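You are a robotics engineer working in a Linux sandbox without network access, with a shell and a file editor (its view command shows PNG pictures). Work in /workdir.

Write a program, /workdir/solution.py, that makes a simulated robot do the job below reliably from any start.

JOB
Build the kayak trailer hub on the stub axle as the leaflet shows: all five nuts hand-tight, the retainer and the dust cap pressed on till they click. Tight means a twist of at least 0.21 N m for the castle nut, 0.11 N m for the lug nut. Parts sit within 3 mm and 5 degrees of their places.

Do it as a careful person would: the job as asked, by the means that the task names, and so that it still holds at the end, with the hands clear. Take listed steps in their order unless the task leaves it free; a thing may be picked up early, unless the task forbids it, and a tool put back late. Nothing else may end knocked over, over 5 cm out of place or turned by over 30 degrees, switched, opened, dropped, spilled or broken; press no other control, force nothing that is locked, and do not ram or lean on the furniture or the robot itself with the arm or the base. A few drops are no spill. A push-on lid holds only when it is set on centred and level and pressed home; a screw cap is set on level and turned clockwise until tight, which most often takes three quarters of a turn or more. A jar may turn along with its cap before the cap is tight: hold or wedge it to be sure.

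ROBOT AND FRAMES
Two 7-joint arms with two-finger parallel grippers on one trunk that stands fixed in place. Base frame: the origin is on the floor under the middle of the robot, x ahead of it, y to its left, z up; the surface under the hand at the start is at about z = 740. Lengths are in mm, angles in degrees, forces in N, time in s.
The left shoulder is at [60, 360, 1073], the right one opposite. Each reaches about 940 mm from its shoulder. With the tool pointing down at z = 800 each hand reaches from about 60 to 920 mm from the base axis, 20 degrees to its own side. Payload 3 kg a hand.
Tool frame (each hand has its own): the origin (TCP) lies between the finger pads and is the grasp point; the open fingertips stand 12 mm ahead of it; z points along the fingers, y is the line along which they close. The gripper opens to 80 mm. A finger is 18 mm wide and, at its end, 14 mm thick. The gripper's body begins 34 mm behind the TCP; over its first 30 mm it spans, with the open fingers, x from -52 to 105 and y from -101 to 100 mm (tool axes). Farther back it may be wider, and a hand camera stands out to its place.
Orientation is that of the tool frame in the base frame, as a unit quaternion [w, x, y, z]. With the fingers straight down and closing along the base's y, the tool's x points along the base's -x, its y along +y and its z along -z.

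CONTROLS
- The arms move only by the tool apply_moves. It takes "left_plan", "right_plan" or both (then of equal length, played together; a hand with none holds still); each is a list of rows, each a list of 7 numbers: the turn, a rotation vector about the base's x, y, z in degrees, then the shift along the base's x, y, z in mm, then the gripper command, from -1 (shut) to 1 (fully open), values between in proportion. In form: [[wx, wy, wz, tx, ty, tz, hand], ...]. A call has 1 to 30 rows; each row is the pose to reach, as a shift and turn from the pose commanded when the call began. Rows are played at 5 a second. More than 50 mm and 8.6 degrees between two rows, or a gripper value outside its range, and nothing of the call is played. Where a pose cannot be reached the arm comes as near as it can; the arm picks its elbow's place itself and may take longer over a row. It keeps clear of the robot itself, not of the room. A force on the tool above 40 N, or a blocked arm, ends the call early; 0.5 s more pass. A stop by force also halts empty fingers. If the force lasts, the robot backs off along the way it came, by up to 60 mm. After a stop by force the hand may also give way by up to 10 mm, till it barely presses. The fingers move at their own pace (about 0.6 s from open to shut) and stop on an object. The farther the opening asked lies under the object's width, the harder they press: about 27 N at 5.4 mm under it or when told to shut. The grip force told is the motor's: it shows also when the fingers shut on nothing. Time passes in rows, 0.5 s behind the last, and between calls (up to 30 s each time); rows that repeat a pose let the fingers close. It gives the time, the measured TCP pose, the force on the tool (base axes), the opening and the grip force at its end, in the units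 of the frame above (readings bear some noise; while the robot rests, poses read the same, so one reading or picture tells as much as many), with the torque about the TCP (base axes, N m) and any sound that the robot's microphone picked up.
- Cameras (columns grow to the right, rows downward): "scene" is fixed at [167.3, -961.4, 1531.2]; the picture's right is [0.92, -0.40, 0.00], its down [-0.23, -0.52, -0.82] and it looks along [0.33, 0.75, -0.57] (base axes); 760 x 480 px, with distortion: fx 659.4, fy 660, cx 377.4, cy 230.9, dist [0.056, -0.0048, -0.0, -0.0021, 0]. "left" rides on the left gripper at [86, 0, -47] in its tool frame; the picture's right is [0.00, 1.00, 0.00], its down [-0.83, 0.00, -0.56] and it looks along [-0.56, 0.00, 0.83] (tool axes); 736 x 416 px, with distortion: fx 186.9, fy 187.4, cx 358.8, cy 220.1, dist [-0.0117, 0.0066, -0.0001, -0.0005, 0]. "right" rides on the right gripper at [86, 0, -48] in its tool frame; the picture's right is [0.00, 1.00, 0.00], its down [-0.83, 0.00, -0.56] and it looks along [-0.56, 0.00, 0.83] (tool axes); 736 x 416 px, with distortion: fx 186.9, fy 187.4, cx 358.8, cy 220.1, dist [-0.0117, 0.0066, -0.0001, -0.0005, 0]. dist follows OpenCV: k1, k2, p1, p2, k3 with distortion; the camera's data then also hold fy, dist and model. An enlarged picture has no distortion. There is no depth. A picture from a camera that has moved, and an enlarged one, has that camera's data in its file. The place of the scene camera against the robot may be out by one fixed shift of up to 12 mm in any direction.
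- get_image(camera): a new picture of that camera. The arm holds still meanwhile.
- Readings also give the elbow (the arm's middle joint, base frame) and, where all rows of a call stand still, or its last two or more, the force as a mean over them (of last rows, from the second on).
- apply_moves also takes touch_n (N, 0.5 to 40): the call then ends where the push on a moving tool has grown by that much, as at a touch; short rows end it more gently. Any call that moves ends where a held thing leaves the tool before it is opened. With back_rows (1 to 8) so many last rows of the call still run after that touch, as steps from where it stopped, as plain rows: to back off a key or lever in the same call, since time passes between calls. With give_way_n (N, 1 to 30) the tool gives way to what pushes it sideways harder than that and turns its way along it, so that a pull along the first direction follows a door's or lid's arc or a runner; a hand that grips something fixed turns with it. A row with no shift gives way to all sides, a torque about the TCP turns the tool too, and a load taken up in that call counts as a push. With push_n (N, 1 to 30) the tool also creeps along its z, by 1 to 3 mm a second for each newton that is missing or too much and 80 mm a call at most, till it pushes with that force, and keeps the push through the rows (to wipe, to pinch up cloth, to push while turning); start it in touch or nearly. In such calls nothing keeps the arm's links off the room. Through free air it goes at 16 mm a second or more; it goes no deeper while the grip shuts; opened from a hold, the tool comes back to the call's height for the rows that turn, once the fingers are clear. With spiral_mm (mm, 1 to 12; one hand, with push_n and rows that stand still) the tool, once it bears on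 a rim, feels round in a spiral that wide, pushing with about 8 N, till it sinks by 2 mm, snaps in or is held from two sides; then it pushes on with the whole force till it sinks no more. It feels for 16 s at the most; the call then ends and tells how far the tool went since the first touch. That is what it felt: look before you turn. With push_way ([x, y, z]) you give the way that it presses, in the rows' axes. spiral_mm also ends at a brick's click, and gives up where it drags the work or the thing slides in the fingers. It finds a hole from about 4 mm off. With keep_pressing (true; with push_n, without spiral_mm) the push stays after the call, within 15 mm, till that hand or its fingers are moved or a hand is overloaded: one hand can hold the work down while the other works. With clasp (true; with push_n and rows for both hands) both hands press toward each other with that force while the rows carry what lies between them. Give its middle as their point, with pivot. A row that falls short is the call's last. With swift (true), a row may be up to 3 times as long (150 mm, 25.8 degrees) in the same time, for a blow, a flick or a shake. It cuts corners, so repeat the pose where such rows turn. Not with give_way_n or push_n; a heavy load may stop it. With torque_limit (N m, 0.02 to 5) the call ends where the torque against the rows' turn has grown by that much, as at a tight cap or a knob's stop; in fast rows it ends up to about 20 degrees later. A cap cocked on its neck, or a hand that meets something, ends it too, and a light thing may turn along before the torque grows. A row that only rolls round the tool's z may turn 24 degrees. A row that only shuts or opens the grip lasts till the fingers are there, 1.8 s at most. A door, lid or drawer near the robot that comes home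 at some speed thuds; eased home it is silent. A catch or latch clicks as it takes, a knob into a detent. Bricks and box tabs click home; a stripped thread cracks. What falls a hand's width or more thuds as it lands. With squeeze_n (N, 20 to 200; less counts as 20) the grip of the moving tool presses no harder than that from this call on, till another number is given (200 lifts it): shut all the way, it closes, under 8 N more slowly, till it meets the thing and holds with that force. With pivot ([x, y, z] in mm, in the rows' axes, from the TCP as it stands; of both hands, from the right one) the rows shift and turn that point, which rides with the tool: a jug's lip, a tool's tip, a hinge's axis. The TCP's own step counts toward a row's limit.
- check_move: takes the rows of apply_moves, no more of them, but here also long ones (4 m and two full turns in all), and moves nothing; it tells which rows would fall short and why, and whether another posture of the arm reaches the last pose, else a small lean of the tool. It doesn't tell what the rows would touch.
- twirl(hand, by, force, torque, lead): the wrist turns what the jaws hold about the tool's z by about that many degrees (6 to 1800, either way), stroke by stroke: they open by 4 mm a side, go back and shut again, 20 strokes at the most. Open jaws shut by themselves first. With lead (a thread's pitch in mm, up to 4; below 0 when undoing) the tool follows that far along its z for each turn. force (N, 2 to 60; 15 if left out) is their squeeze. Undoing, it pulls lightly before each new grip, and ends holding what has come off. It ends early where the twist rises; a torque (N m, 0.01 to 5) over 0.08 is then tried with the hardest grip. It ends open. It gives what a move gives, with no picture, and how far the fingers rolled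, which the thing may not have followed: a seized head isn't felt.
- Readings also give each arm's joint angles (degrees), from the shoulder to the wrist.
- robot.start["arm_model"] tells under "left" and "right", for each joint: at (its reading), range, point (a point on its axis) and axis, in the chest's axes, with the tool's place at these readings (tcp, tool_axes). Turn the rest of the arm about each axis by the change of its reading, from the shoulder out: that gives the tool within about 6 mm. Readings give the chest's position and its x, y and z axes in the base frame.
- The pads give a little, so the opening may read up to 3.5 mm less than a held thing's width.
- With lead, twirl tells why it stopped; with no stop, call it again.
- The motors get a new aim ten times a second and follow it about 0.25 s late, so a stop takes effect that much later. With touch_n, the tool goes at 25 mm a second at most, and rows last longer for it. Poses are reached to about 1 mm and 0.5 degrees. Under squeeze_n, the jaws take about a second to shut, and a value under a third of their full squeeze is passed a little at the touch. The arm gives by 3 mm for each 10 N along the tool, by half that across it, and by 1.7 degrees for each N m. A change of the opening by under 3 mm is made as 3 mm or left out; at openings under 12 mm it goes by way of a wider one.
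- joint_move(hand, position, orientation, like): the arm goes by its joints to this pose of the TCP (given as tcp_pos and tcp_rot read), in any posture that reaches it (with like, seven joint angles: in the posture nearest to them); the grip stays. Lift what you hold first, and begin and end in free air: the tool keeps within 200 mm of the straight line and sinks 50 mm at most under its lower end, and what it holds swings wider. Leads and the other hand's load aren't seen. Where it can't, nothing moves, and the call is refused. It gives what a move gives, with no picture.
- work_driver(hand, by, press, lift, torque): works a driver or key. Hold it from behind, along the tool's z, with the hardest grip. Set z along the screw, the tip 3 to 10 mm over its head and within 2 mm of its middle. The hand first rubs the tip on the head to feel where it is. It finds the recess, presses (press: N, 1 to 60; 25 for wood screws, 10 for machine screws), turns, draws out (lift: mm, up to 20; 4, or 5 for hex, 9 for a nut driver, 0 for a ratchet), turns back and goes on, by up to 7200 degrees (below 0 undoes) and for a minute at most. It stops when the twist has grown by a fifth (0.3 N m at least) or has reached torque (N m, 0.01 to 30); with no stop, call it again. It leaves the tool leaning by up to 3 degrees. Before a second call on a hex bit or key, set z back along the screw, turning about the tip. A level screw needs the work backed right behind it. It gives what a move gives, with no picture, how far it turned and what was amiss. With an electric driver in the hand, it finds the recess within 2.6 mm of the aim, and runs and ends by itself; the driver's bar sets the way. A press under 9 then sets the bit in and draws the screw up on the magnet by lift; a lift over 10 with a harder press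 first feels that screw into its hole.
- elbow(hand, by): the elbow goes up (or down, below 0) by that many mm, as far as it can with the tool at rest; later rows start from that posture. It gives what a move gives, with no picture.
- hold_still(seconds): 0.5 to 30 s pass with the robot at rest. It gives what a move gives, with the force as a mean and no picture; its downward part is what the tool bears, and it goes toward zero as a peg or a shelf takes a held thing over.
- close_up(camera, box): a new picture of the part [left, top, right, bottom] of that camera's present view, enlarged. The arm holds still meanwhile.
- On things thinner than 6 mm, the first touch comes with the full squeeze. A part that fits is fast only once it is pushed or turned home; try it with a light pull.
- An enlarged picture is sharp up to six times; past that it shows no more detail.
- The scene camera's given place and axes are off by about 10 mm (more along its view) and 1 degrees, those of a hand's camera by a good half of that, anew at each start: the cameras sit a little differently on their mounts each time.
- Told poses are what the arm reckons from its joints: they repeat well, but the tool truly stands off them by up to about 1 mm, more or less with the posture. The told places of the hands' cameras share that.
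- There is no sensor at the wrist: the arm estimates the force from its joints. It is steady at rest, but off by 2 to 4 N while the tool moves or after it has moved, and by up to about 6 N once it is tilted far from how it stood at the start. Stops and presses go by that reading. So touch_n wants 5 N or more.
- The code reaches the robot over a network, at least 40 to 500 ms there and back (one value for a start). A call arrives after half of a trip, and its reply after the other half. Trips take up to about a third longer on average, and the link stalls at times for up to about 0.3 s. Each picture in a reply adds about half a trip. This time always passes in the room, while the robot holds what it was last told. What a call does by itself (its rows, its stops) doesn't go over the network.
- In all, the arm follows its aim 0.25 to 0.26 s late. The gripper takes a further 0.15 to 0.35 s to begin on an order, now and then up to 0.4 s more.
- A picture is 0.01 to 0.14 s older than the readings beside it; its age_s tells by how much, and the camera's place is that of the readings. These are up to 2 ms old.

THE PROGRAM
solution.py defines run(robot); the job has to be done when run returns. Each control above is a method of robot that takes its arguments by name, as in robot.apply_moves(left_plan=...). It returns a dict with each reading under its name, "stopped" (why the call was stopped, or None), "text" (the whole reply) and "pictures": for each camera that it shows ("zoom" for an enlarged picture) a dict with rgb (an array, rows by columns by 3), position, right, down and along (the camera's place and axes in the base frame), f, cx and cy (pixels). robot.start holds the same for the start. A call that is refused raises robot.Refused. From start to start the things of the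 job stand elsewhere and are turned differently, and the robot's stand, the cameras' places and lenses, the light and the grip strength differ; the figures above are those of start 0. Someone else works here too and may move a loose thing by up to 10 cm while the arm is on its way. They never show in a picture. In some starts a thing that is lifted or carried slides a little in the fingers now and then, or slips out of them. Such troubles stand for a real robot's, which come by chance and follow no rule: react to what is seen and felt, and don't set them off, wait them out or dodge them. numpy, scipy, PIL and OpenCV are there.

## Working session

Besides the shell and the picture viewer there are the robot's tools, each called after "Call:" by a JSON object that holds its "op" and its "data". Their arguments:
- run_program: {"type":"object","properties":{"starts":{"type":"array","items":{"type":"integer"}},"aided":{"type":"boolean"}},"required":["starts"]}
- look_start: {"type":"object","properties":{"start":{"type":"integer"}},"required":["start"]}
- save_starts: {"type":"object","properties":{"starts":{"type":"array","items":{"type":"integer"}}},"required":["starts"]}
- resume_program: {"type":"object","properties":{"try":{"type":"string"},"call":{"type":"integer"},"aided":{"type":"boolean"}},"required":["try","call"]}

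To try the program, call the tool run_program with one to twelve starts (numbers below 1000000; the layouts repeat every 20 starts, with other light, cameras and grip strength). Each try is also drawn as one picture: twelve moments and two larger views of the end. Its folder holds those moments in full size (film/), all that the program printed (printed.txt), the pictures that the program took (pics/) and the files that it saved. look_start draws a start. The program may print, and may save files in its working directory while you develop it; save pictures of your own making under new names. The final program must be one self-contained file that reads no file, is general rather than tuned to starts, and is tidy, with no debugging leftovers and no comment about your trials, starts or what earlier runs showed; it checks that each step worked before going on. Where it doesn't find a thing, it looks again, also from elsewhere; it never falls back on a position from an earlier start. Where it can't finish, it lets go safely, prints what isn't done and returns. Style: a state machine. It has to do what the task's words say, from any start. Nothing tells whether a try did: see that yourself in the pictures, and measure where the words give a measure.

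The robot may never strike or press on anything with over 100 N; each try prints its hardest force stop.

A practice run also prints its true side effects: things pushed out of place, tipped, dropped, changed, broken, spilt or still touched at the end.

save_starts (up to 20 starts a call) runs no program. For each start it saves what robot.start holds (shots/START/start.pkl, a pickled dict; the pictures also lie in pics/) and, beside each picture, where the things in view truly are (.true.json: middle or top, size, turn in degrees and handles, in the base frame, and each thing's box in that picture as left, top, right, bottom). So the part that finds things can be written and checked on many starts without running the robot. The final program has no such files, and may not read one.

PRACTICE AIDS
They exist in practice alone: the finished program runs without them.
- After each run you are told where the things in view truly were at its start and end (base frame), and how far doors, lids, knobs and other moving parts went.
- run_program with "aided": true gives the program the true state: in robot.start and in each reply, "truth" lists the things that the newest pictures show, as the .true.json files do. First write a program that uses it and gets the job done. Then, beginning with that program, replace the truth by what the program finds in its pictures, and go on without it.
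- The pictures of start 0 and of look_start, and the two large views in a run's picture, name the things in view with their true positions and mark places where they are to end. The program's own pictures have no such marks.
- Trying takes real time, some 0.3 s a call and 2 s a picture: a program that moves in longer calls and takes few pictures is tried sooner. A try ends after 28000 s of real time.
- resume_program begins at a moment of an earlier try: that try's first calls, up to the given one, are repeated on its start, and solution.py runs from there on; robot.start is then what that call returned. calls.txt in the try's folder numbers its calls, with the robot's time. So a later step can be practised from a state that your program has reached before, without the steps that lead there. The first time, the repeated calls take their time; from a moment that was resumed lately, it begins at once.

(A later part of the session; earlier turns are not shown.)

```bash
cd /workdir && cat src/a_head.py src/d_arm.py
```

```text
"""Builds the kayak trailer hub on its stub axle, in the order of the leaflet.

Lengths are in mm, angles in degrees, forces in N and twists in N m. A tool pose is
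[x, y, z, yaw, lean, roll]: all angles zero is fingers down with the camera towards the robot,
and a positive lean raises the camera.
"""
from contextlib import suppress
from dataclasses import dataclass, field
from enum import Enum, auto

import cv2
import numpy as np
from scipy import ndimage
from scipy.spatial.transform import Rotation

TABLE = 740.0
UP = np.array([0.0, 0.0, 1.0])
FINGERS_DOWN = np.diag([-1.0, 1.0, -1.0])
FULL_GAP = 80.0
FINGERTIP = 12.0


class Setback(Exception):
    """A step did not work out; the state machine decides how to go on."""


class OutOfReach(Setback):
    """The arm fell short of a pose."""


# ---------------------------------------------------------------- geometry

def turn(axes, angles):
    return Rotation.from_euler(axes, angles, degrees=True).as_matrix()


def heading(angle):
    return np.array([np.cos(np.radians(angle)), np.sin(np.radians(angle)), 0.0])


def bearing_of(vector):
    return float(np.degrees(np.arctan2(vector[1], vector[0])))


def wrap(angle, period=360.0):
    return (angle + period / 2) % period - period / 2


def unit(vectors):
    return vectors / np.maximum(np.linalg.norm(vectors, axis=-1, keepdims=True), 1e-9)


def apart(a, b):
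    """Distance between two places as seen from above."""
    return float(np.hypot(a[0] - b[0], a[1] - b[1]))


@dataclass
class Frame:
    """A rigid placement: where an origin is and how its axes stand."""
    pos: np.ndarray
    rot: np.ndarray = field(default_factory=lambda: np.eye(3))

    def __matmul__(self, other):
        return Frame(self.pos + self.rot @ other.pos, self.rot @ other.rot)

    def inverse(self):
        return Frame(-self.rot.T @ self.pos, self.rot.T)

    def outward(self, points):
        return points @ self.rot.T + self.pos

    def inward(self, points):
        return (points - self.pos) @ self.rot

    @property
    def axis(self):
        return self.rot[:, 2]

    @property
    def tilt(self):
        return float(np.degrees(np.arccos(np.clip(self.rot[2, 2], -1, 1))))

    @property
    def yaw(self):
        return bearing_of(self.rot[:, 0])


def upright(place, height, yaw=0.0):
    return Frame(np.array([place[0], place[1], height], float), turn("z", yaw))


def spun(frame, about, angle):
    """A frame turned about the plumb line through a point."""
    return Frame(about, turn("z", angle)) @ Frame(frame.pos - about, frame.rot)


def crossing(eyes, points):
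    """Where the lines of sight from several eyes through several points meet."""
    across = [np.eye(3) - np.outer(ray, ray) for ray in unit(np.subtract(points, eyes))]
    return np.linalg.solve(sum(across), sum(a @ point for a, point in zip(across, points)))


def pose_at(point, yaw=0.0, lean=0.0, roll=0.0):
    return np.array([*point, yaw, lean, roll], float)


def frame_of(pose):
    return Frame(np.array(pose[:3], float), turn("ZYX", pose[3:]) @ FINGERS_DOWN)


def pose_of(frame, yaw_near):
    yaw, lean, roll = Rotation.from_matrix(frame.rot @ FINGERS_DOWN).as_euler("ZYX", degrees=True)
    return pose_at(frame.pos, yaw_near + wrap(yaw - yaw_near), lean, roll)


def raised(pose, by):
    return pose + [0, 0, by, 0, 0, 0]


def at_height(pose, height):
    return raised(pose, height - pose[2])


def shifted(pose, by):
    return pose + [*by, 0, 0, 0]


def turned(pose, by):
    return pose + [0, 0, 0, by, 0, 0]


def backed_off(pose, by=150.0):
    return shifted(pose, -by * frame_of(pose).axis)


def plumb(pose):
    return pose * [1, 1, 1, 1, 0, 0]


# ---------------------------------------------------------------- one arm with its camera

class FingerEdges:
    """Straight edges of the fully open fingers in the tool frame: the hand camera's own yardstick."""
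    radius = 40.0
    LINES = np.array([
        [(8.44, 14.42, 10.22), (8.59, 14.49, -5.62)], [(8.56, 9.48, 9.56), (8.68, 9.43, -5.40)],
        [(8.44, 14.42, 10.22), (8.44, 0.5, 10.22)], [(8.45, 15.87, -5.60), (10.07, 25.43, -22.43)],
        [(10.07, 25.43, -22.43), (10.18, 25.37, -29.09)], [(8.79, 8.05, -5.93), (-8.78, 7.98, -5.72)],
        [(-8.78, 7.98, -5.72), (-8.58, 0.27, -5.35)], [(-8.78, 7.98, -5.72), (-10.84, 16.39, -20.13)],
        [(10.48, 13.16, -22.59), (-11.53, 12.07, -23.15)], [(-11.53, 12.07, -23.15), (-10.15, 11.38, -29.77)]])

    def __init__(self, gap):
        lines = self.LINES + [0, gap / 2, 0]
        self.lines = np.concatenate([lines, lines * [1, -1, 1]])

    def edges(self, *_):
        share = np.linspace(0.1, 0.9, 14)[:, None, None]
        starts, runs = self.lines[:, 0], self.lines[:, 1] - self.lines[:, 0]
        return (starts + share * runs).reshape(-1, 3), np.tile(unit(runs), (len(share), 1))


WRIST = np.concatenate([ring(inward, 55, np.linspace(0, 2 * np.pi, 18, endpoint=False))
                        for inward in np.linspace(-56, 130, 11)])[:, [0, 2, 1]] - [88, 0, 207]


class Arm:
    def __init__(self, robot, side, readings):
        self.robot, self.side, self.readings = robot, side, readings
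        self.sign = 1 if side == "left" else -1
        self.shoulder = np.array([60.0, self.sign * 360.0, 1073.0])
        self.sounds, self.unreached = [], []
        self.settle()
        self.sync()
        self.gap = FULL_GAP
        self.lens = robot.get_image(camera=side)["pictures"][side]
        self.told_mount = Frame(np.array([86.0, 0.0, -47.0]), turn("YZ", [-34.15, 90]))
        self.mount = self.told_mount
        self.axle = None
        self.load = None

    def reading(self, name):
        return np.array(self.readings[f"{self.side}_{name}"], float)

    def take_in(self, reply):
        self.readings.clear()
        self.readings.update(reply)
        if "heard" in reply:
            self.sounds.append(str(reply["heard"]))

    def azimuth(self, point):
        return bearing_of(np.subtract(point[:2], self.shoulder[:2]))

    def tool(self):
        w, x, y, z = self.reading("tcp_rot")
        return Frame(self.reading("tcp_pos"), Rotation.from_quat([x, y, z, w]).as_matrix())

    def wound(self, pose, period=360.0):
        """The same pose with the yaw that lies nearest to the middle of the last joint's range."""
        return turned(pose, wrap(self.winding(pose), period) - self.winding(pose))

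    def winding(self, pose):
        return pose[3] - self.azimuth(pose) + 45.0 * self.sign

    def strain(self, pose):
        """How awkward a pose is for this arm: about 0 to 3, and infinite out of reach."""
        axis = frame_of(pose).axis
        wrist = pose[:3] - 207.0 * axis - self.shoulder
        stretch = np.hypot(wrist @ axis, np.linalg.norm(np.cross(wrist, axis)) - 88.0)
        tried = any(apart(pose, other) < 40 and np.abs(pose - other)[3:].max() < 15 for other in self.unreached)
        if tried or not 220 < stretch < 700 or abs(self.winding(pose)) > 150:
            return np.inf
        outward, sideways, _ = axis @ turn("z", self.azimuth(pose))
        return (max(0.0, stretch - 640) / 60 + max(0.0, 400 - stretch) / 80 + max(0.0, -self.sign * pose[1]) / 200
                + abs(pose[3] - self.azimuth(pose)) / 240 + max(0.0, abs(self.winding(pose)) - 105) / 10
                + 2 * abs(sideways) + max(0.0, -outward))

    def wrist_skin(self, pose):
        """Points round the wrist, which stands off the tool's axis and bulges to the arm's inner side."""
        axis = frame_of(pose).axis
        right = unit(np.cross(axis, heading(self.azimuth(pose)) - 0.7 * UP))
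        return Frame(pose[:3], np.stack([np.cross(right, axis), self.sign * right, axis], 1)).outward(WRIST)

    def station(self, pose):
        """The plumb pose from which the hand leans over to a pose: on the spot, or as near as the arm
        reaches. A hand that travels plumb does not flip its wrist."""
        beyond = max(0.0, apart(pose, self.shoulder) - 765) if abs(pose[4]) > 3 else 0.0
        return shifted(plumb(pose), -beyond * heading(self.azimuth(pose)))

    def straightening(self, pose):
        """The poses that lead from a leaning pose to its station."""
        return np.linspace(pose, self.station(pose), round(abs(pose[4]) / 7), endpoint=False)

    def can_follow(self, *goals):
        path, here = [], self.pose
        for goal in goals:
            path += list(np.linspace(here, goal, 2 + int(abs(goal[3] - here[3]) / 80))[1:])
            here = goal
        reply = self.robot.check_move(**{f"{self.side}_plan": self.rows(path, [self.gap] * len(path))})
        return f"{self.side} hand would fall short" not in reply

    def rows(self, poses, gaps):
        start = frame_of(self.pose)
        return [[*map(float, Rotation.from_matrix(frame_of(pose).rot @ start.rot.T).as_rotvec(degrees=True)),
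                 *map(float, pose[:3] - start.pos), float(2 * gap / FULL_GAP - 1)]
                for pose, gap in zip(poses, gaps)]

    @staticmethod
    def rolls(start, end):
        """Poses for a brisk roll about the tool's own axis."""
        return list(np.linspace(start, end, 1 + int(np.ceil(abs(end[3] - start[3]) / 21 + 0.01)))[1:])

    def play(self, poses, gaps=None, **options):
        """One call of apply_moves. Returns why it stopped, or None."""
        gaps = [self.gap] * len(poses) if gaps is None else gaps
        reply = self.robot.apply_moves(**{f"{self.side}_plan": self.rows(poses, gaps)}, **options)
        self.take_in(reply)
        self.pose, self.gap = poses[-1].copy(), gaps[-1]
        if reply["stopped"]:
            self.sync()
        return reply["stopped"]

    def move(self, *goals, speed=220.0, **options):
        """Go through the poses along straight lines, easing in and out. Returns why it stopped, or None."""
        path, here = [], self.pose
        for goal in goals:
            span = max(np.linalg.norm((goal - here)[:3]) * 5 / speed, np.linalg.norm((goal - here)[3:]) / 7.5)
            count = int(np.ceil(span + 0.01))
            pace = np.array([0.5, *[1.0] * (count - 1), 0.5] if span > 1 else [1.0])
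            path += [here + share * (goal - here) for share in np.cumsum(pace) / pace.sum()]
            here = goal
        for first in range(0, len(path), 22):
            stopped = self.play(path[first:first + 22], **options)
            if stopped:
                return stopped
            if np.linalg.norm(self.reading("tcp_pos") - self.pose[:3]) > 15:
                self.sync()
                raise OutOfReach(f"the {self.side} arm fell short")
        return None

    def go(self, *goals, **options):
        """A move through free air, which must not meet anything. It ends at rest."""
        stopped = self.move(*goals, **options)
        if stopped:
            raise Setback(f"the {self.side} arm did not get there: {stopped}")
        self.settle()

    def trim(self, goal):
        """Take out what the arm is off from a pose in free air."""
        for _ in range(3):
            off = self.reading("tcp_pos") - goal[:3]
            if np.hypot(off[0], off[1]) < 0.3 and abs(off[2]) < 0.7:
                break
            self.pose = shifted(goal, off)
            self.go(goal, speed=60)

    def feel(self, goal, force):
        """Go slowly to a pose. Returns whether the hand met something on the way."""
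        stopped = self.move(goal, speed=25, touch_n=force)
        if stopped and "as was asked" not in stopped:
            raise Setback(f"the {self.side} arm was stopped: {stopped}")
        return bool(stopped)

    def set_gap(self, gap):
        if gap != self.gap:
            self.play([self.pose] * 2, [gap] * 2)

    def holds(self, load=None):
        """Whether the fingers stand as far apart as their load is wide."""
        return abs(self.reading("finger_gap") + 1 - (load or self.load).width) < 3

    def settle(self):
        self.take_in(self.robot.hold_still(seconds=0.5))

    def sync(self):
        """Take the measured pose as the one that later rows start from."""
        tool = self.tool()
        self.pose = pose_of(tool, self.azimuth(tool.pos) + self.sign * self.reading("joint angles")[6])

    def is_contorted(self):
        joints = self.reading("joint angles")
        return abs(joints[2]) > 45 or abs(joints[4]) > 60 or abs(joints[6]) > 160

    def untwist(self, goal):
        """Go by the joints to a pose, in the plain posture with the elbow up; this needs free air all round."""
        w, x, y, z = np.roll(Rotation.from_matrix(frame_of(goal).rot).as_quat(), 1).tolist()
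        self.robot.joint_move(hand=self.side, position=goal[:3].tolist(), orientation=[w, x, y, z],
                              like=[0, 20, 0, 100, 0, 60, 0])
        self.settle()
        self.sync()

    def look(self, point, half_height):
        """An enlarged picture that spans `half_height` mm up and down from a point."""
        tool = self.tool()
        local = (tool @ self.mount).inward(np.asarray(point, float))
        size = np.array(self.lens["rgb"].shape[1::-1], float)
        scale = self.lens["f"] / max(local[2], 20.0)
        half = size / size[1] * np.clip(scale * half_height, size[1] / 12, size[1] / 2.2)
        middle = np.clip(scale * local[:2] + [self.lens["cx"], self.lens["cy"]], half, size - 1 - half)
        box = [float(v) for v in (*(middle - half), *(middle + half))]
        picture = self.robot.close_up(camera=self.side, box=box)["pictures"]["zoom"]
        axes = Rotation.from_matrix(np.array([picture[k] for k in ("right", "down", "along")]).T).as_matrix()
        tool.rot = axes @ self.told_mount.rot.T
        view = View(picture, tool @ self.mount)
        view.tool = tool
        return view

    def calibrate(self):
        """Find how the camera really sits on the hand, from pictures of the open fingers."""
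        self.mount = self.told_mount
        fingers = FingerEdges(float(self.reading("finger_gap")))
        slack = [6, 6, 6, 1.2, 1.2, 1.2]
        whole = self.look(self.tool().outward(np.array([0.0, 0.0, -11.0])), 52)
        whole.camera = self.told_mount
        guesses = [Frame(depth * self.told_mount.axis) for depth in (0, -20, 20)]
        rough = fit(whole, fingers, guesses, (15, 15, 15), slack, tries=8)
        self.mount = rough.frame.inverse() @ self.told_mount
        views = [self.look(self.tool().outward(np.array([0.0, y, -11.0])), 27) for y in (-50, 50)]
        for view in views:
            view.camera = self.told_mount
        fine = align(views, [fingers.edges()] * 2, rough.frame, slack, (6, 4, 3, 2, 2))
        self.mount = fine.frame.inverse() @ self.told_mount
        return fine.score
```

```bash
cd /workdir && cat src/b_shapes.py src/c_vision.py; cat runs/044_start43/trace.txt | cut -c1-220 | head -60
```

```text
# ---------------------------------------------------------------- shapes of the parts

def ring(z, r, angles):
    return np.stack([r * np.cos(angles), r * np.sin(angles), np.full(len(angles), z)], -1)


class Solid:
    """A turned or faceted body. Profiles are (height, radius) pairs from bottom to top; a
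    faceted body's radius is taken over its corners, one of which lies at the angle `phase`."""

    def __init__(self, outer, inner=(), sides=0, phase=0.0, at=(0.0, 0.0), soft=()):
        self.outer = np.array(outer, float)
        self.inner = np.array(inner, float).reshape(-1, 2)
        self.sides, self.phase = sides, np.radians(phase)
        self.at = np.array([*at, 0.0])
        self.soft = soft

    def contains(self, points, inset=0.3):
        x, y, z = np.moveaxis(points - self.at, -1, 0)
        radius = reach = np.hypot(x, y)
        if self.sides:
            half = np.pi / self.sides
            reach = radius * np.cos((np.arctan2(y, x) - self.phase) % (2 * half) - half) / np.cos(half)
        inside = (z > self.outer[0, 0] + inset) & (z < self.outer[-1, 0] - inset)
        inside &= reach < np.interp(z, *self.outer.T) - inset
        if len(self.inner):
            inside &= (radius > np.interp(z, *self.inner.T) + inset) | (z > self.inner[-1, 0] + inset)
        return inside

    def skin(self):
        angles = self.phase + np.linspace(0, 2 * np.pi, self.sides or 24, endpoint=False)
        return np.concatenate([ring(z, r, angles) for z, r in self.outer]) + self.at

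    def edges(self, eye, spacing):
        """Points on the creases and outlines as seen from `eye`, with the edges' directions."""
        def line(a, b):
            count = int(round(np.linalg.norm(b - a) / spacing))
            share = (np.arange(count)[:, None] + 0.5) / max(count, 1)
            return a + share * (b - a), np.tile(unit(b - a), (count, 1))

        def circle(z, r):
            angles = np.linspace(0, 2 * np.pi, max(8, int(2 * np.pi * r / spacing)), endpoint=False)
            return ring(z, r, angles), ring(0, 1, angles + np.pi / 2)

        pieces = [circle(z, r) for z, r in self.inner]
        creases = [(z, r) for z, r in self.outer if z not in self.soft]
        corners = self.phase + np.linspace(0, 2 * np.pi, self.sides + 1)
        for z, r in creases:
            rim = ring(z, r, corners)
            pieces += [line(a, b) for a, b in zip(rim, rim[1:])] if self.sides else [circle(z, r)]
        ex, ey, ez = eye - self.at
        for (z0, r0), (z1, r1) in zip(self.outer, self.outer[1:]):
            angles = corners[:-1]
            if not self.sides:
                graze = (r0 + (r1 - r0) / max(z1 - z0, 1e-3) * (ez - z0)) / max(np.hypot(ex, ey), 1e-3)
                if abs(graze) >= 1:
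                    continue
                angles = np.arctan2(ey, ex) + np.array([-1, 1]) * np.arccos(graze)
            pieces += [line(a, b) for a, b in zip(ring(z0, r0, angles), ring(z1, r1, angles))]
        points, directions = map(np.concatenate, zip(*pieces))
        return points + self.at, directions


class Dome(Solid):
    """Half an ellipsoid on a base at the height `foot`."""

    def __init__(self, foot, radius, rise):
        super().__init__([(foot + rise * np.sin(a), radius * np.cos(a)) for a in np.linspace(0, 1.5, 8)])
        self.centre, self.scale = foot * UP, np.array([radius, radius, rise])

    def edges(self, eye, spacing):
        sight = (eye - self.centre) / self.scale
        first = unit(np.cross(sight, [0.01, 0.02, 1.0]))
        second = unit(np.cross(sight, first))
        angles = np.linspace(0, 2 * np.pi, int(2 * np.pi * self.scale[0] / spacing), endpoint=False)[:, None]
        outline = np.cos(angles) * first + np.sin(angles) * second + sight / (sight @ sight)
        along = np.cos(angles) * second - np.sin(angles) * first
        upper = outline[:, 2] > 0
        return self.centre + outline[upper] * self.scale, unit(along[upper] * self.scale)


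class Shape:
    """A part made of solids. Its origin is the middle of its underside when it is mounted."""

    def __init__(self, solids, period=0.0):
        self.solids, self.period = solids, period
        self.height = max(s.outer[-1, 0] for s in solids)
        self.radius = max(s.outer[:, 1].max() + np.hypot(*s.at[:2]) for s in solids)
        self.skin = np.concatenate([s.skin() for s in solids])

    def contains(self, points):
        return np.any([solid.contains(points) for solid in self.solids], axis=0)

    def lowest(self, frame):
        return frame.outward(self.skin)[:, 2].min()

    def middle(self, frame):
        return frame.outward(self.height / 2 * UP)

    def resting(self, place, tilt=0.0, yaw=0.0, floor=TABLE):
        """The frame of the shape when it rests on a floor with its middle over a place."""
        rot = turn("ZY", [yaw, tilt])
        frame = Frame(np.array([place[0], place[1], 0.0]) - rot[:, 2] * self.height / 2, rot)
        return Frame(frame.pos + (floor - self.lowest(frame)) * UP, rot)

    def edges(self, frame, eye, spacing, screens=()):
        """The edges that show from `eye`; `screens` are (body, frame) pairs that may hide some."""
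        local = frame.inward(eye)
        points, directions = map(np.concatenate, zip(*[s.edges(local, spacing) for s in self.solids]))
        steps = np.cumsum(np.linspace(0.8, 4.0, 30))[None, :, None]
        sight = points[:, None] + unit(local - points)[:, None] * steps
        hidden = self.contains(sight).any(1)
        for body, place in screens:
            hidden |= body.contains((place.inverse() @ frame).outward(sight)).any(1)
        return points[~hidden], directions[~hidden]


class Kind(Shape):
    """A part of the kit. `seat` is the height of its underside over the table when it is home,
    and `play` how much higher it may stand when it has only been set on. `width` is what the
    fingers close on, and `tips` how far over its underside the fingertips go."""

    def __init__(self, name, solids, seat=0.0, play=0.0, width=0.0, tips=0.0, period=0.0):
        super().__init__(solids, period)
        self.name, self.seat, self.play, self.width, self.tips = name, seat, play, width, tips


class Fingers:
    """The two fingers as a screen in front of a held part, in the tool frame."""

    def __init__(self, gap):
        self.gap = gap

    def contains(self, points):
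        x, y, z = np.moveaxis(points, -1, 0)
        out = np.abs(y) - self.gap / 2
        inner, outer = np.interp(z, [-22, -7], [9, -1.5]), np.interp(z, [-22, -5], [27, 16])
        return (np.abs(x) < 10.5) & (z < FINGERTIP + 1) & (out > inner) & (out < outer)


def spots(radius, count, first):
    return [tuple(radius * heading(first + 360.0 * k / count)[:2]) for k in range(count)]


AXLE_TOP = 138.0
FLANGE = 71.0
BOSS_TOP = 87.0
STUD_TOP = 93.0
STUDS = spots(50.8, 4, 45)
STAND_TOP = 17.5
LUG_CORNERS = 22.0
BEARING_BORE = [(0, 13.8), (1, 12.9), (14, 12.9), (15, 13.8)]

SEAL = Kind("grease seal", [Solid([(0, 24.5), (8, 24.5)], [(0, 16.2), (7.99, 16.2), (8, 20.6)])],
            seat=32, play=8, width=49, tips=1.5)
INNER = Kind("inner bearing", [Solid([(0, 23.1), (2.6, 23.1), (15, 19.6)], BEARING_BORE)],
             seat=40, play=62, width=46, tips=1.0)
HUB = Kind("hub", [Solid([(0, 29), (63, 29), (63.01, 64.2), (70, 64.2), (FLANGE, 63.1), (71.01, 29), (BOSS_TOP, 28.6)],
                         [(64.4, 16.9), (86, 24.4), (BOSS_TOP, 25.4)], soft=(63,))]
           + [Solid([(FLANGE, 6), (91.7, 6), (STUD_TOP, 4.9)], at=at, soft=(FLANGE, 91.7)) for at in STUDS],
           seat=30.5, play=10, width=59, tips=FLANGE + 1.5, period=90)
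OUTER = Kind("outer bearing", [Solid([(0, 19.6), (12.4, 23.1), (15, 23.1)], BEARING_BORE)],
             seat=95, play=14, width=46, tips=10.5)
WASHER = Kind("washer", [Solid([(0, 20), (4, 20)], [(0, 10.4), (4, 10.4)])],
              seat=110, play=10, width=40, tips=-1.5)
CASTLE = Kind("castle nut", [Solid([(0, 17.3), (14, 17.3)], [(0, 10.3), (14, 10.3)], sides=6, phase=30)],
              seat=114, play=12, width=30, tips=6.5, period=60)
RETAINER = Kind("retainer", [Solid([(0, 20.5), (12, 20.5)], [(0, 10.5), (12, 10.5)])],
                seat=122, play=4, width=41, tips=2.5)
LUG = Kind("lug nut", [Solid([(0, 10.97), (24, 10.97)], [(0, 6.3), (22, 6.3)], sides=6, phase=30), Dome(24, 9.4, 6.3)],
           seat=102.3, play=14, width=19, tips=10, period=60)
CAP = Kind("dust cap", [Solid([(0, 23.8), (6, 24.2), (6.01, 27.15), (7.4, 27.15), (8, 24.6), (26.1, 24.6),
                               (30.5, 22.5), (32.4, 14), (33, 4)], soft=(6, 6.01, 26.1, 32.4, 33))],
           seat=112, play=3.5, width=49.5, tips=13)
LEAFLET = (SEAL, INNER, HUB, OUTER, WASHER, CASTLE, RETAINER, LUG, LUG, LUG, LUG, CAP)
NUTS, CLICKING = (CASTLE, LUG), (RETAINER, CAP)

AXLE = Kind("stub axle", [Solid([(8, 22), (30, 22), (30.01, 16), (38.8, 16), (40, 14.9), (40.01, 12.5), (107, 12.5),
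                                 (109, 10.6), (109.01, 10), (135.5, 10), (AXLE_TOP, 8)], soft=(8, 40.01, 109.01)),
                          Solid([(0, 77.8), (7.5, 77.8)], sides=4, phase=45)]
            + [Solid([(8, 9.8), (14, 9.8)], sides=6, at=at) for at in spots(56.6, 4, 45)], period=90)
AXLE_TIP = Shape([Solid([(124, 10), (135.5, 10), (AXLE_TOP, 8)], soft=(124,))])
STAND = Kind("washer stand", [Solid([(0, 46), (8, 46)]), Solid([(8, 14), (24, 14)])])


# ---------------------------------------------------------------- fitting shapes to pictures

@dataclass
class Match:
    frame: Frame
    score: float


class View:
    """An undistorted picture together with the place of the camera that took it."""

    def __init__(self, picture, camera):
        self.camera = camera
        self.f = picture["f"]
        self.centre = np.array([picture["cx"], picture["cy"]])
        self.rgb = np.asarray(picture["rgb"])
        self.size = np.array(self.rgb.shape[1::-1])
        self.image = cv2.GaussianBlur(np.sqrt((self.rgb + 4.0) / 259).astype(np.float32), (0, 0), 0.8)
        self.fields = {}

    def project(self, points):
        local = self.camera.inward(points)
        return self.f * local[..., :2] / np.maximum(local[..., 2:], 1.0) + self.centre

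    def pixel_size(self, point):
        return max(self.camera.inward(point)[2], 20.0) / self.f

    def shows(self, pixels, margin=3):
        return np.all((pixels > margin) & (pixels < self.size - 1 - margin), axis=-1)

    def normals(self, points, directions):
        along = unit(self.project(points + 0.05 * directions) - self.project(points))
        return along[..., ::-1] * [1, -1]

    @staticmethod
    def sample(image, pixels):
        return cv2.remap(image, pixels.astype(np.float32), None, cv2.INTER_LINEAR)

    def edge_field(self, blur):
        """Per pixel, the doubled angle of the edge normal as a vector that is 1 long at clear edges."""
        if blur not in self.fields:
            image = cv2.GaussianBlur(self.image, (0, 0), blur) if blur else self.image
            gx, gy = cv2.Sobel(image, -1, 1, 0) / 8, cv2.Sobel(image, -1, 0, 1) / 8
            xx, yy, xy = (gx * gx).sum(2), (gy * gy).sum(2), (gx * gy).sum(2)
            faint = max(3.0 * np.median(xx + yy), (0.02 / (1 + blur)) ** 2) * 2
            self.fields[blur] = np.dstack([xx - yy, 2 * xy]) / (xx + yy + faint)[..., None]
        return self.fields[blur]

    def agreement(self, points, directions, shifts, blur):
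        """How well the picture's edges follow the model's, for each shift of the model."""
        nx, ny = self.normals(points, directions).T
        seen = self.sample(self.edge_field(blur), self.project(points + shifts[:, None]))
        return (seen[..., 0] * (nx * nx - ny * ny) + seen[..., 1] * 2 * nx * ny).mean(1)

    def nearest_edges(self, pixels, normals, reach):
        """Offset along each normal to the strongest edge near by, and the trust in it."""
        offsets = np.arange(-reach - 1, reach + 1.01, 0.5)
        across = pixels[:, None] + normals[:, None] * offsets[:, None]
        along = normals[:, None, ::-1] * [1, -1]
        profile = sum(self.sample(self.image, across + k * along) for k in (-1.5, 0, 1.5)) / 3
        slope = np.linalg.norm(profile[:, 2:] - profile[:, :-2], axis=2)
        before, here, after = slope[:, :-2], slope[:, 1:-1], slope[:, 2:]
        offsets = offsets[2:-2]
        merit = np.sqrt(here) * (here >= before) * (here >= after) * np.exp(-0.5 * (offsets / reach) ** 2)
        best = np.arange(len(pixels)), merit.argmax(1)
        a, b, c = before[best], here[best], after[best]
        offset = offsets[best[1]] + 0.25 * np.clip((a - c) / np.minimum(a - 2 * b + c, -1e-9), -1, 1)
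        return offset, (merit[best] > 0) * self.shows(pixels) * b ** 2 / (b ** 2 + 0.015 ** 2)


def align(views, outlines, start, slack, reaches):
    """Move a frame till its edges lie on those in the pictures. `slack` says how far it may be off:
    in mm along, and in degrees about, the base axes."""
    frame, drift = start, np.zeros(6)
    stiffness = 1 / (np.maximum(slack, 1e-3) * np.repeat([1, np.pi / 180], 3)) ** 2
    for reach in reaches:
        rows, gaps, trusts = [], [], []
        for view, (local, directions) in zip(views, outlines):
            points = frame.outward(local)
            pixels, normals = view.project(points), view.normals(points, directions @ frame.rot.T)
            offset, trust = view.nearest_edges(pixels, normals, reach)
            push = np.stack([((view.project(points + 0.01 * e) - pixels) * normals).sum(1) / 0.01
                             for e in np.eye(3)], 1)
            rows.append(np.hstack([push, np.cross(points - frame.pos, push)]))
            gaps.append(offset)
            trusts.append(trust)
        rows, gaps, trusts = map(np.concatenate, (rows, gaps, trusts))
        step = np.zeros(6)
        for _ in range(4):
            misfit = (gaps - rows @ step) / (0.3 * reach)
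            weighted = rows.T * 0.2 * trusts / (1 + misfit ** 2) ** 2
            step = np.linalg.solve(weighted @ rows + np.diag(stiffness), weighted @ gaps - stiffness * drift)
        drift += step
        frame = Frame(frame.pos + step[:3], Rotation.from_rotvec(step[3:]).as_matrix() @ frame.rot)
    return Match(frame, float(np.mean(trusts * (np.abs(gaps - rows @ step) < 1.0))) if len(gaps) else 0.0)


def lattice(spans, step):
    axes = [np.arange(-round(span / step), round(span / step) + 1) * step for span in spans]
    return np.stack(np.meshgrid(*axes, indexing="ij"), -1).reshape(-1, 3)


def fit(view, shape, guesses, spans, slack, screens=(), tries=3):
    """The best placement of a shape within `spans` (mm along the base axes) of one of the guesses."""
    pixel = view.pixel_size(guesses[0].pos)
    step = max(1.5 * pixel, min(1.0, max(spans) / 6))
    blur = int(round(0.5 * step / pixel))
    shifts = lattice(spans, step)
    eye = view.camera.pos
    starts = []
    for guess in guesses:
        points, directions = shape.edges(guess, eye, max(2.0, shape.radius / 12), screens)
        if len(points) > 8:
            merit = np.concatenate([view.agreement(guess.outward(points), directions @ guess.rot.T, some, blur)
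                                    for some in np.array_split(shifts, 1 + len(shifts) // 500)])
            for _ in range(tries):
                best = merit.argmax()
                starts.append((merit[best], Frame(guess.pos + shifts[best], guess.rot)))
                merit[np.linalg.norm(shifts - shifts[best], axis=1) < 1.9 * step] = -1
    spacing = max(1.0, 2 * pixel, shape.radius / 30)
    wide = max(2.0, 1.2 * step / pixel)
    matches = [Match(guesses[0], 0.0)]
    for _, start in sorted(starts, key=lambda s: -s[0])[:tries]:
        rough = align([view], [shape.edges(start, eye, spacing, screens)], start, slack, (wide, wide, 2.5))
        outline = shape.edges(rough.frame, eye, spacing, screens)
        matches.append(align([view], [outline], rough.frame, slack, (2.5, 2, 2)))
    return max(matches, key=lambda match: match.score)
[('hub', array([496., 137., 786.])), ('stub axle', array([501., -51., 810.])), ('dust cap', array([ 371., -119.,  756.])), ('grease seal', array([501., -51., 780.])), ('castle nut', array([394.,   3., 747.])), ('retainer
errand right [ 661. -129.  753.   30.    0.    0.] None
   fit 0 pick inner bearing [ 659.84 -130.58  756.36] tilt 180.0 yaw 0.0 score 0.58
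   fit 1 in_hand inner bearing [ 660.   -130.4   777.66] tilt 179.8 yaw 0.0 score 0.59
   held [ 0.85 -0.08 -2.96] [ 0.3 -0.1] gap 45.7
   go t 578.4 p [500.2, -0.3, 1010.3] yaw -0.2 F [2.4, -1.3, -1.3] T [0.17, 0.02, 0.13] gap 45.7  
[ 500.    0. 1010.    0.  -45.   90.] [  30.5   12.3   -9.6  135.4  109.1   80.6 -103.8]
   go t 590.4 p [499.5, 34.9, 1009.4] yaw 0.0 F [-0.2, -0.2, 0.6] T [0.17, -0.3, 0.16] gap 61.7  
[ 500.   35. 1010.    0.   45.  -90.] [ 35.5  11.2 -19.2 137.7 106.   84.3 -13.7]
   go t 603.0 p [499.7, -150.1, 1010.2] yaw 0.2 F [0.3, -0.9, -1.7] T [0.01, -0.02, 0.06] gap 61.7  
[ 500. -150. 1010.    0.   -0.    0.] [ 12.3  -6.3  13.  135.5   2.   50.3  23.8]
   go t 609.3 p [499.8, 159.0, 1009.8] yaw 0.2 F [0.2, 1.5, -2.9] T [-0.18, -0.01, -0.07] gap 45.5  
[ 500.  160. 1010.    0.    0.   -0.] [ 34.8  -6.8 -10.1 136.1  -1.7  50.2  26.1]
   fit 2 in_hand inner bearing [500.34 158.9  998.04] tilt 0.4 yaw -59.5 score 0.71
   held [-0.33  0.02 11.86] [-0.3  0.2] gap 45.5
   after t 616.6 p [499.9, 158.9, 1009.9] yaw 0.2 F [0.2, 0.9, -3.2] T [-0.13, 0.06, -0.11] gap 45.5  
[ 34.8  -6.8 -10.1 136.1  -1.7  50.2  26.1]
   after t 616.6 p [569.6, -520.2, 1080.4] yaw 0.2 F [0.6, 0.5, 0.1] T [0.02, 0.13, 0.05] gap 61.7  
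[ -6.2  -2.8 -11.2 120.5  -0.2  62.1 -17.5]
   fit 3 in_hand inner bearing [619.56 299.81 765.7 ] tilt 0.3 yaw -65.9 score 0.72
   held [-0.03  0.04 11.7 ] [-0.3  0.2] gap 45.5
   let go t 628.3 p [620.2, 300.0, 753.0] yaw -6.1 F [1.2, 1.2, -0.7] T [-0.07, 0.04, 0.04] gap 55.4  
put [620.  300.  747.5] 0.0
      TRUE taper bearing [620.0, 300.0, 748.0] yaw -8.0 tilt 0 [740.0, 755.0]
```

```bash
cd /workdir && cat slips.py | head -40; for r in 040 041 042 043; do python3 slips.py $r | cut -c1-200; done; cat devrun.py | head -120
```

```text
import glob,sys,re
for d in sorted(sum((glob.glob(f'runs/{r}_*') for r in sys.argv[1:]),[])):
    try: L=open(d+'/trace.txt').read().split('\n')
    except: continue
    kind=None
    for i,l in enumerate(L):
        if l.startswith('CHOOSE'): kind=' '.join(l.split()[1:3]).replace(' left','').replace(' right','')
        if l.startswith(('FETCH','MOUNT','SET_DOWN')): st=l.split()[0]
        if 'held thing left' in l and 'play' in l:
            p=eval(re.search(r'p (\[.*?\])',l).group(1)); T=[x for x in L[i:i+4] if 'TRUE [' in x]
            T=eval(T[0].split('TRUE')[1]) if T else []
            T=sorted(T,key=lambda t:(t[0][0]-p[0])**2+(t[0][1]-p[1])**2)[:1 if 'lug' not in kind else 2]
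            print(d[5:],kind,st,'h',round(p[2]-740),[round(v) for v in p[:2]],'->',[([round(v) for v in c],t) for c,t in T])
041_start17 lug nut SET_DOWN h 51 [660, 338] -> [([657, 364, 750], 90), ([560, 341, 749], 90)]
041_start17 lug nut FETCH h 38 [570, 299] -> [([560, 300, 750], 90), ([657, 364, 750], 90)]
041_start17 lug nut MOUNT h 117 [525, 87] -> [([539, 117, 750], 90), ([600, 0, 863], 0)]
041_start17 lug nut FETCH h 44 [588, 211] -> [([586, 208, 755], 0), ([657, 364, 750], 90)]
041_start17 lug nut SET_DOWN h 52 [598, 445] -> [([591, 399, 750], 90), ([565, 38, 857], 0)]
041_start24 lug nut SET_DOWN h 52 [585, -182] -> [([586, -158, 750], 90), ([532, 61, 857], 0)]
041_start24 lug nut SET_DOWN h 51 [589, 303] -> [([597, 286, 750], 90), ([500, 100, 863], 0)]
041_start25 retainer MOUNT h 44 [558, -219] -> [([509, -265, 746], 0)]
041_start25 lug nut FETCH h 36 [590, -329] -> [([590, -324, 750], 90), ([636, -36, 857], 0)]
041_start26 lug nut MOUNT h 178 [567, -90] -> [([576, -134, 755], 0), ([600, -50, 863], 0)]
041_start26 lug nut SET_DOWN h 52 [568, 125] -> [([561, 84, 750], 90), ([497, 94, 749], 90)]
041_start26 lug nut MOUNT h 116 [500, 14] -> [([479, 28, 755], 0), ([563, -15, 857], 0)]
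041_start27 inner bearing MOUNT h 44 [580, 298] -> [([601, 351, 748], 0)]
041_start33 inner bearing MOUNT h 119 [546, 174] -> [([542, 183, 748], 0)]
041_start33 lug nut SET_DOWN h 51 [614, 478] -> [([595, 483, 750], 90), ([498, 404, 749], 90)]
041_start33 lug nut FETCH h 44 [558, -121] -> [([554, -119, 755], 0), ([565, 62, 857], 0)]
041_start33 lug nut SET_DOWN h 51 [584, 412] -> [([602, 431, 755], 0), ([563, 134, 857], 0)]
041_start6 castle nut MOUNT h 88 [500, -129] -> [([503, -128, 749], 0)]
041_start6 lug nut SET_DOWN h 57 [482, 93] -> [([522, 94, 750], 90), ([600, -50, 863], 0)]
042_start17 lug nut FETCH h 39 [414, -258] -> [([424, -263, 750], 90), ([433, 8, 749], 90)]
042_start17 lug nut SET_DOWN h 51 [527, -228] -> [([525, -215, 750], 90), ([600, 0, 863], 0)]
042_start17 lug nut FETCH h 39 [449, -207] -> [([439, -212, 750], 90), ([433, 8, 749], 90)]
042_start25 inner bearing MOUNT h 57 [540, 208] -> [([551, 245, 748], 0)]
042_start34 lug nut SET_DOWN h 36 [674, 142] -> [([717, 96, 750], 90), ([632, 40, 857], 0)]
042_start37 lug nut SET_DOWN h 108 [492, -84] -> [([504, -54, 750], 90), ([600, 0, 863], 0)]
042_start37 lug nut MOUNT h 103 [530, -111] -> [([520, -134, 755], 0), ([504, -54, 750], 90)]
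042_start37 lug nut MOUNT h 135 [707, 31] -> [([755, 47, 750], 90), ([636, 36, 857], 0)]
042_start38 outer bearing MOUNT h 82 [431, -72] -> [([424, -85, 747], 180)]
042_start39 lug nut SET_DOWN h 39 [650, 360] -> [([648, 379, 750], 90), ([618, 140, 857], 0)]
042_start40 grease seal MOUNT h 127 [572, 20] -> [([556, 23, 744], 0)]
042_start40 outer bearing MOUNT h 96 [551, -102] -> [([546, -110, 747], 180)]
042_start40 lug nut FETCH h 36 [566, -249] -> [([553, -248, 750], 90), ([645, -244, 749], 90)]
042_start40 lug nut SET_DOWN h 52 [584, 392] -> [([589, 411, 750], 90), ([545, 162, 749], 90)]
042_start40 lug nut SET_DOWN h 52 [683, -293] -> [([692, -302, 750], 90), ([553, -248, 750], 90)]
042_start40 lug nut FETCH h 39 [539, 207] -> [([534, 210, 750], 90), ([589, 411, 750], 90)]
042_start40 lug nut MOUNT h 51 [514, 86] -> [([496, 102, 755], 0), ([615, -37, 857], 0)]
042_start41 outer bearing MOUNT h 137 [505, 59] -> [([469, -12, 769], 180)]
042_start41 retainer MOUNT h 36 [617, -184] -> [([623, -255, 746], 0)]
042_start41 retainer FETCH h 36 [624, -255] -> [([624, -256, 746], 0)]
042_start41 retainer MOUNT h 106 [613, -107] -> [([635, -148, 746], 0)]
042_start41 lug nut FETCH h 36 [710, 421] -> [([717, 425, 750], 90), ([704, 263, 749], 90)]
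042_start41 lug nut FETCH h 45 [588, -152] -> [([588, -152, 755], 0), ([566, 13, 857], 0)]
043_start43 inner bearing MOUNT h 162 [550, -71] -> [([660, -129, 747], 180)]
043_start44 lug nut MOUNT h 44 [629, 263] -> [([627, 326, 755], 0), ([500, 100, 868], 0)]
043_start44 lug nut FETCH h 46 [588, -180] -> [([586, -181, 755], 0), ([530, 58, 857], 0)]
043_start50 lug nut SET_DOWN h 40 [619, 421] -> [([623, 429, 750], 90), ([563, 135, 857], 0)]
043_start55 outer bearing FETCH h 45 [385, -29] -> [([386, -29, 747], 180)]
043_start55 washer MOUNT h 54 [417, -72] -> [([450, -86, 742], 0)]
043_start55 lug nut MOUNT h 135 [485, -93] -> [([489, -105, 750], 90), ([550, 0, 863], 0)]
043_start55 lug nut MOUNT h 43 [678, 236] -> [([652, 269, 750], 90), ([515, 37, 857], 0)]
043_start55 lug nut SET_DOWN h 52 [589, 270] -> [([582, 283, 750], 90), ([515, 37, 857], 0)]


class Counted:
    def __init__(s,r): s._r=r; s.n=0; s.truth=None; s.start=r.start; s.Refused=r.Refused
    def __getattr__(s,k):
        f=getattr(s._r,k)
        def g(*a,**kw):
            s.n+=1; r=f(*a,**kw)
            if r.get('truth'): s.truth=r['truth']
            return r
        return g
def true_near(robot,place,r=80):
    for t in robot.truth or []:
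        if apart(t['centre'],place)<r: P('      TRUE',t['name'],t['centre'],'yaw',t['yaw'],'tilt',t['tilt'],t['foot_top_z'])
def true_all(b):
    if b.robot.truth is None: return
    b.robot.get_image(camera='scene'); k=LEAFLET[min(b.step,11)].name.split()[-1]
    P('      TRUE',[(t['centre'],t['tilt']) for t in b.robot.truth if k in t['name']])
def spy(cls,name,after):
    f=getattr(cls,name)
    def g(self,*a,**k):
        r=f(self,*a,**k); after(self,r,*a); return r
    setattr(cls,name,g)
spy(Arm,'calibrate',lambda a,r:P('   calib',a.side,(a.mount.pos-a.told_mount.pos).round(2),'%.2f'%r))
spy(Arm,'play',lambda a,r,*_:(r or 'heard' in a.readings) and show(a,'play'))
spy(Arm,'untwist',lambda a,r,g:P('   untwist',a.side,a.reading('joint angles')))
spy(Arm,'can_follow',lambda a,r,*g:r or P('   cannot follow',a.side,[x.round() for x in g[1::2]]))
spy(Bench,'gauge',lambda b,r,a:P('   gauge',a.side,a.axle and a.axle.pos.round(2)))
spy(Bench,'in_hand',lambda b,r,a:P('   held',a.load.held.pos.round(2),np.degrees(a.load.held.axis[:2]).round(1),'gap',a.reading('finger_gap')))
def _ins(b,r,a,i):
    P('   inspect',i.kind.name,'high',r if r is None else round(r,2),'off',(i.frame.pos-b.seat_of(a,i).pos)[:2].round(2)); true_near(a.robot,i.middle,12)
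spy(Bench,'inspect',_ins)
spy(Arm,'trim',lambda a,r,g:P('   trim',(pose_of(a.tool(),g[3])-g).round(2),a.reading('joint angles').round()))
spy(Arm,'play',lambda a,r,*_:sys._getframe(2).f_code.co_name=='tighten' and not r and show(a,'step'))
spy(Bench,'let_go',lambda b,r,a:show(a,'let go'))
def _state(name):
    f=getattr(HubBuilder,name)
    def g(self):
        t0=time.process_time()
        if name!='choose': P(name.upper(),'call',self.robot.n,'t',max(a.readings['time_s'] for a in self.bench.arms),LEAFLET[min(self.step,11)].name)
        snap(self,name)
        try: r=f(self)
        except (Setback,self.robot.Refused) as e:
            P('   SETBACK',e); true_all(self); raise
        if name=='choose' and r is State.FETCH:
            e=self.errand; P('CHOOSE',e.item.kind.name,e.arm.side,e.grasp.round(),'cost %.1f'%e.cost,'put',None if e.put is None else e.put.round(),'cpu %.1f'%(time.process_time()-t0),e.arm.reading('joint angles').round())
        if name in('survey','search'):
            for i in self.table.items: P('   item',i.kind.name,i.middle.round(1),'tilt %.0f yaw %.0f score %.2f'%(i.frame.tilt,i.frame.yaw,i.score))
        if name=='secure' and self.step==STOP_AFTER: return State.END
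        return r
    setattr(HubBuilder,name,g)
for _n in 'survey choose search fetch set_down mount secure recover finish'.split(): _state(_n)
KINDS={k.name:k for k in (*LEAFLET,AXLE,STAND)}
def _fr(f): return f and (f.pos,f.rot)
def snap(b,name):
    if name=='survey': return
    T=b.table; ix=lambda i: T.items.index(i) if i in T.items else None; e=b.errand
    st=dict(state=name,step=b.step,items=[(i.kind.name,_fr(i.frame),i.score,i.loose,i.stud) for i in T.items],mounted=ix(b.mounted),
        arms=[(_fr(a.mount),_fr(a.axle),a.gap,a.sounds[:],a.load and (ix(a.load.item),_fr(a.load.held),a.load.width)) for a in b.bench.arms],
        errand=e and (b.bench.arms.index(e.arm),ix(e.item),e.grasp,e.width,e.cost,e.put))
    SNAPS[b.robot.n]=st
    if 'top' not in SNAPS: SNAPS['top']=(np.packbits(T.top),T.scenery.astype(np.uint16))
SNAPS={}
def restore(b,blob,n):
    import zlib,base64
    st,(top,scen)=pickle.loads(zlib.decompress(base64.b85decode(blob))); T=b.table; F=lambda f:f and Frame(*f)
    T.top=np.unpackbits(top)[:T.top.size].reshape(T.top.shape)>0; T.scenery=scen.astype(np.float32)
    T.items=[Item(KINDS[k],F(f),s,l,d) for k,f,s,l,d in st['items']]; it=lambda i:None if i is None else T.items[i]
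    b.step=st['step']; b.mounted=it(st['mounted'])
    for a,(m,x,g,s,l) in zip(b.bench.arms,st['arms']): a.mount,a.axle,a.gap,a.sounds,a.load=F(m),F(x),g,s,l and Load(it(l[0]),F(l[1]),l[2])
    e=st['errand']
    if e and e[1] is not None: b.errand=Errand(b.bench.arms[e[0]],it(e[1]),*e[2:])
    b.robot.n+=n; first=State[st['state'].upper()]; sv=b.survey
    def once(): b.survey=sv; return first
    b.survey=once
STOP_AFTER=99; RESUME=None; EXPERIMENT=None
def run(robot):
    np.set_printoptions(suppress=True,linewidth=200)
    b=HubBuilder(Counted(robot)); t0=time.time()
    if RESUME: restore(b,*RESUME)
    try: EXPERIMENT(b) if EXPERIMENT else b.run()
    except Exception: P(traceback.format_exc()); print(traceback.format_exc()[-600:])
    finally:
        save(); pickle.dump(SNAPS,open('snaps.pkl','wb')); print('step',b.step,'calls',b.robot.n,'real %.0f'%(time.time()-t0),'cpu %.0f'%time.process_time())
```

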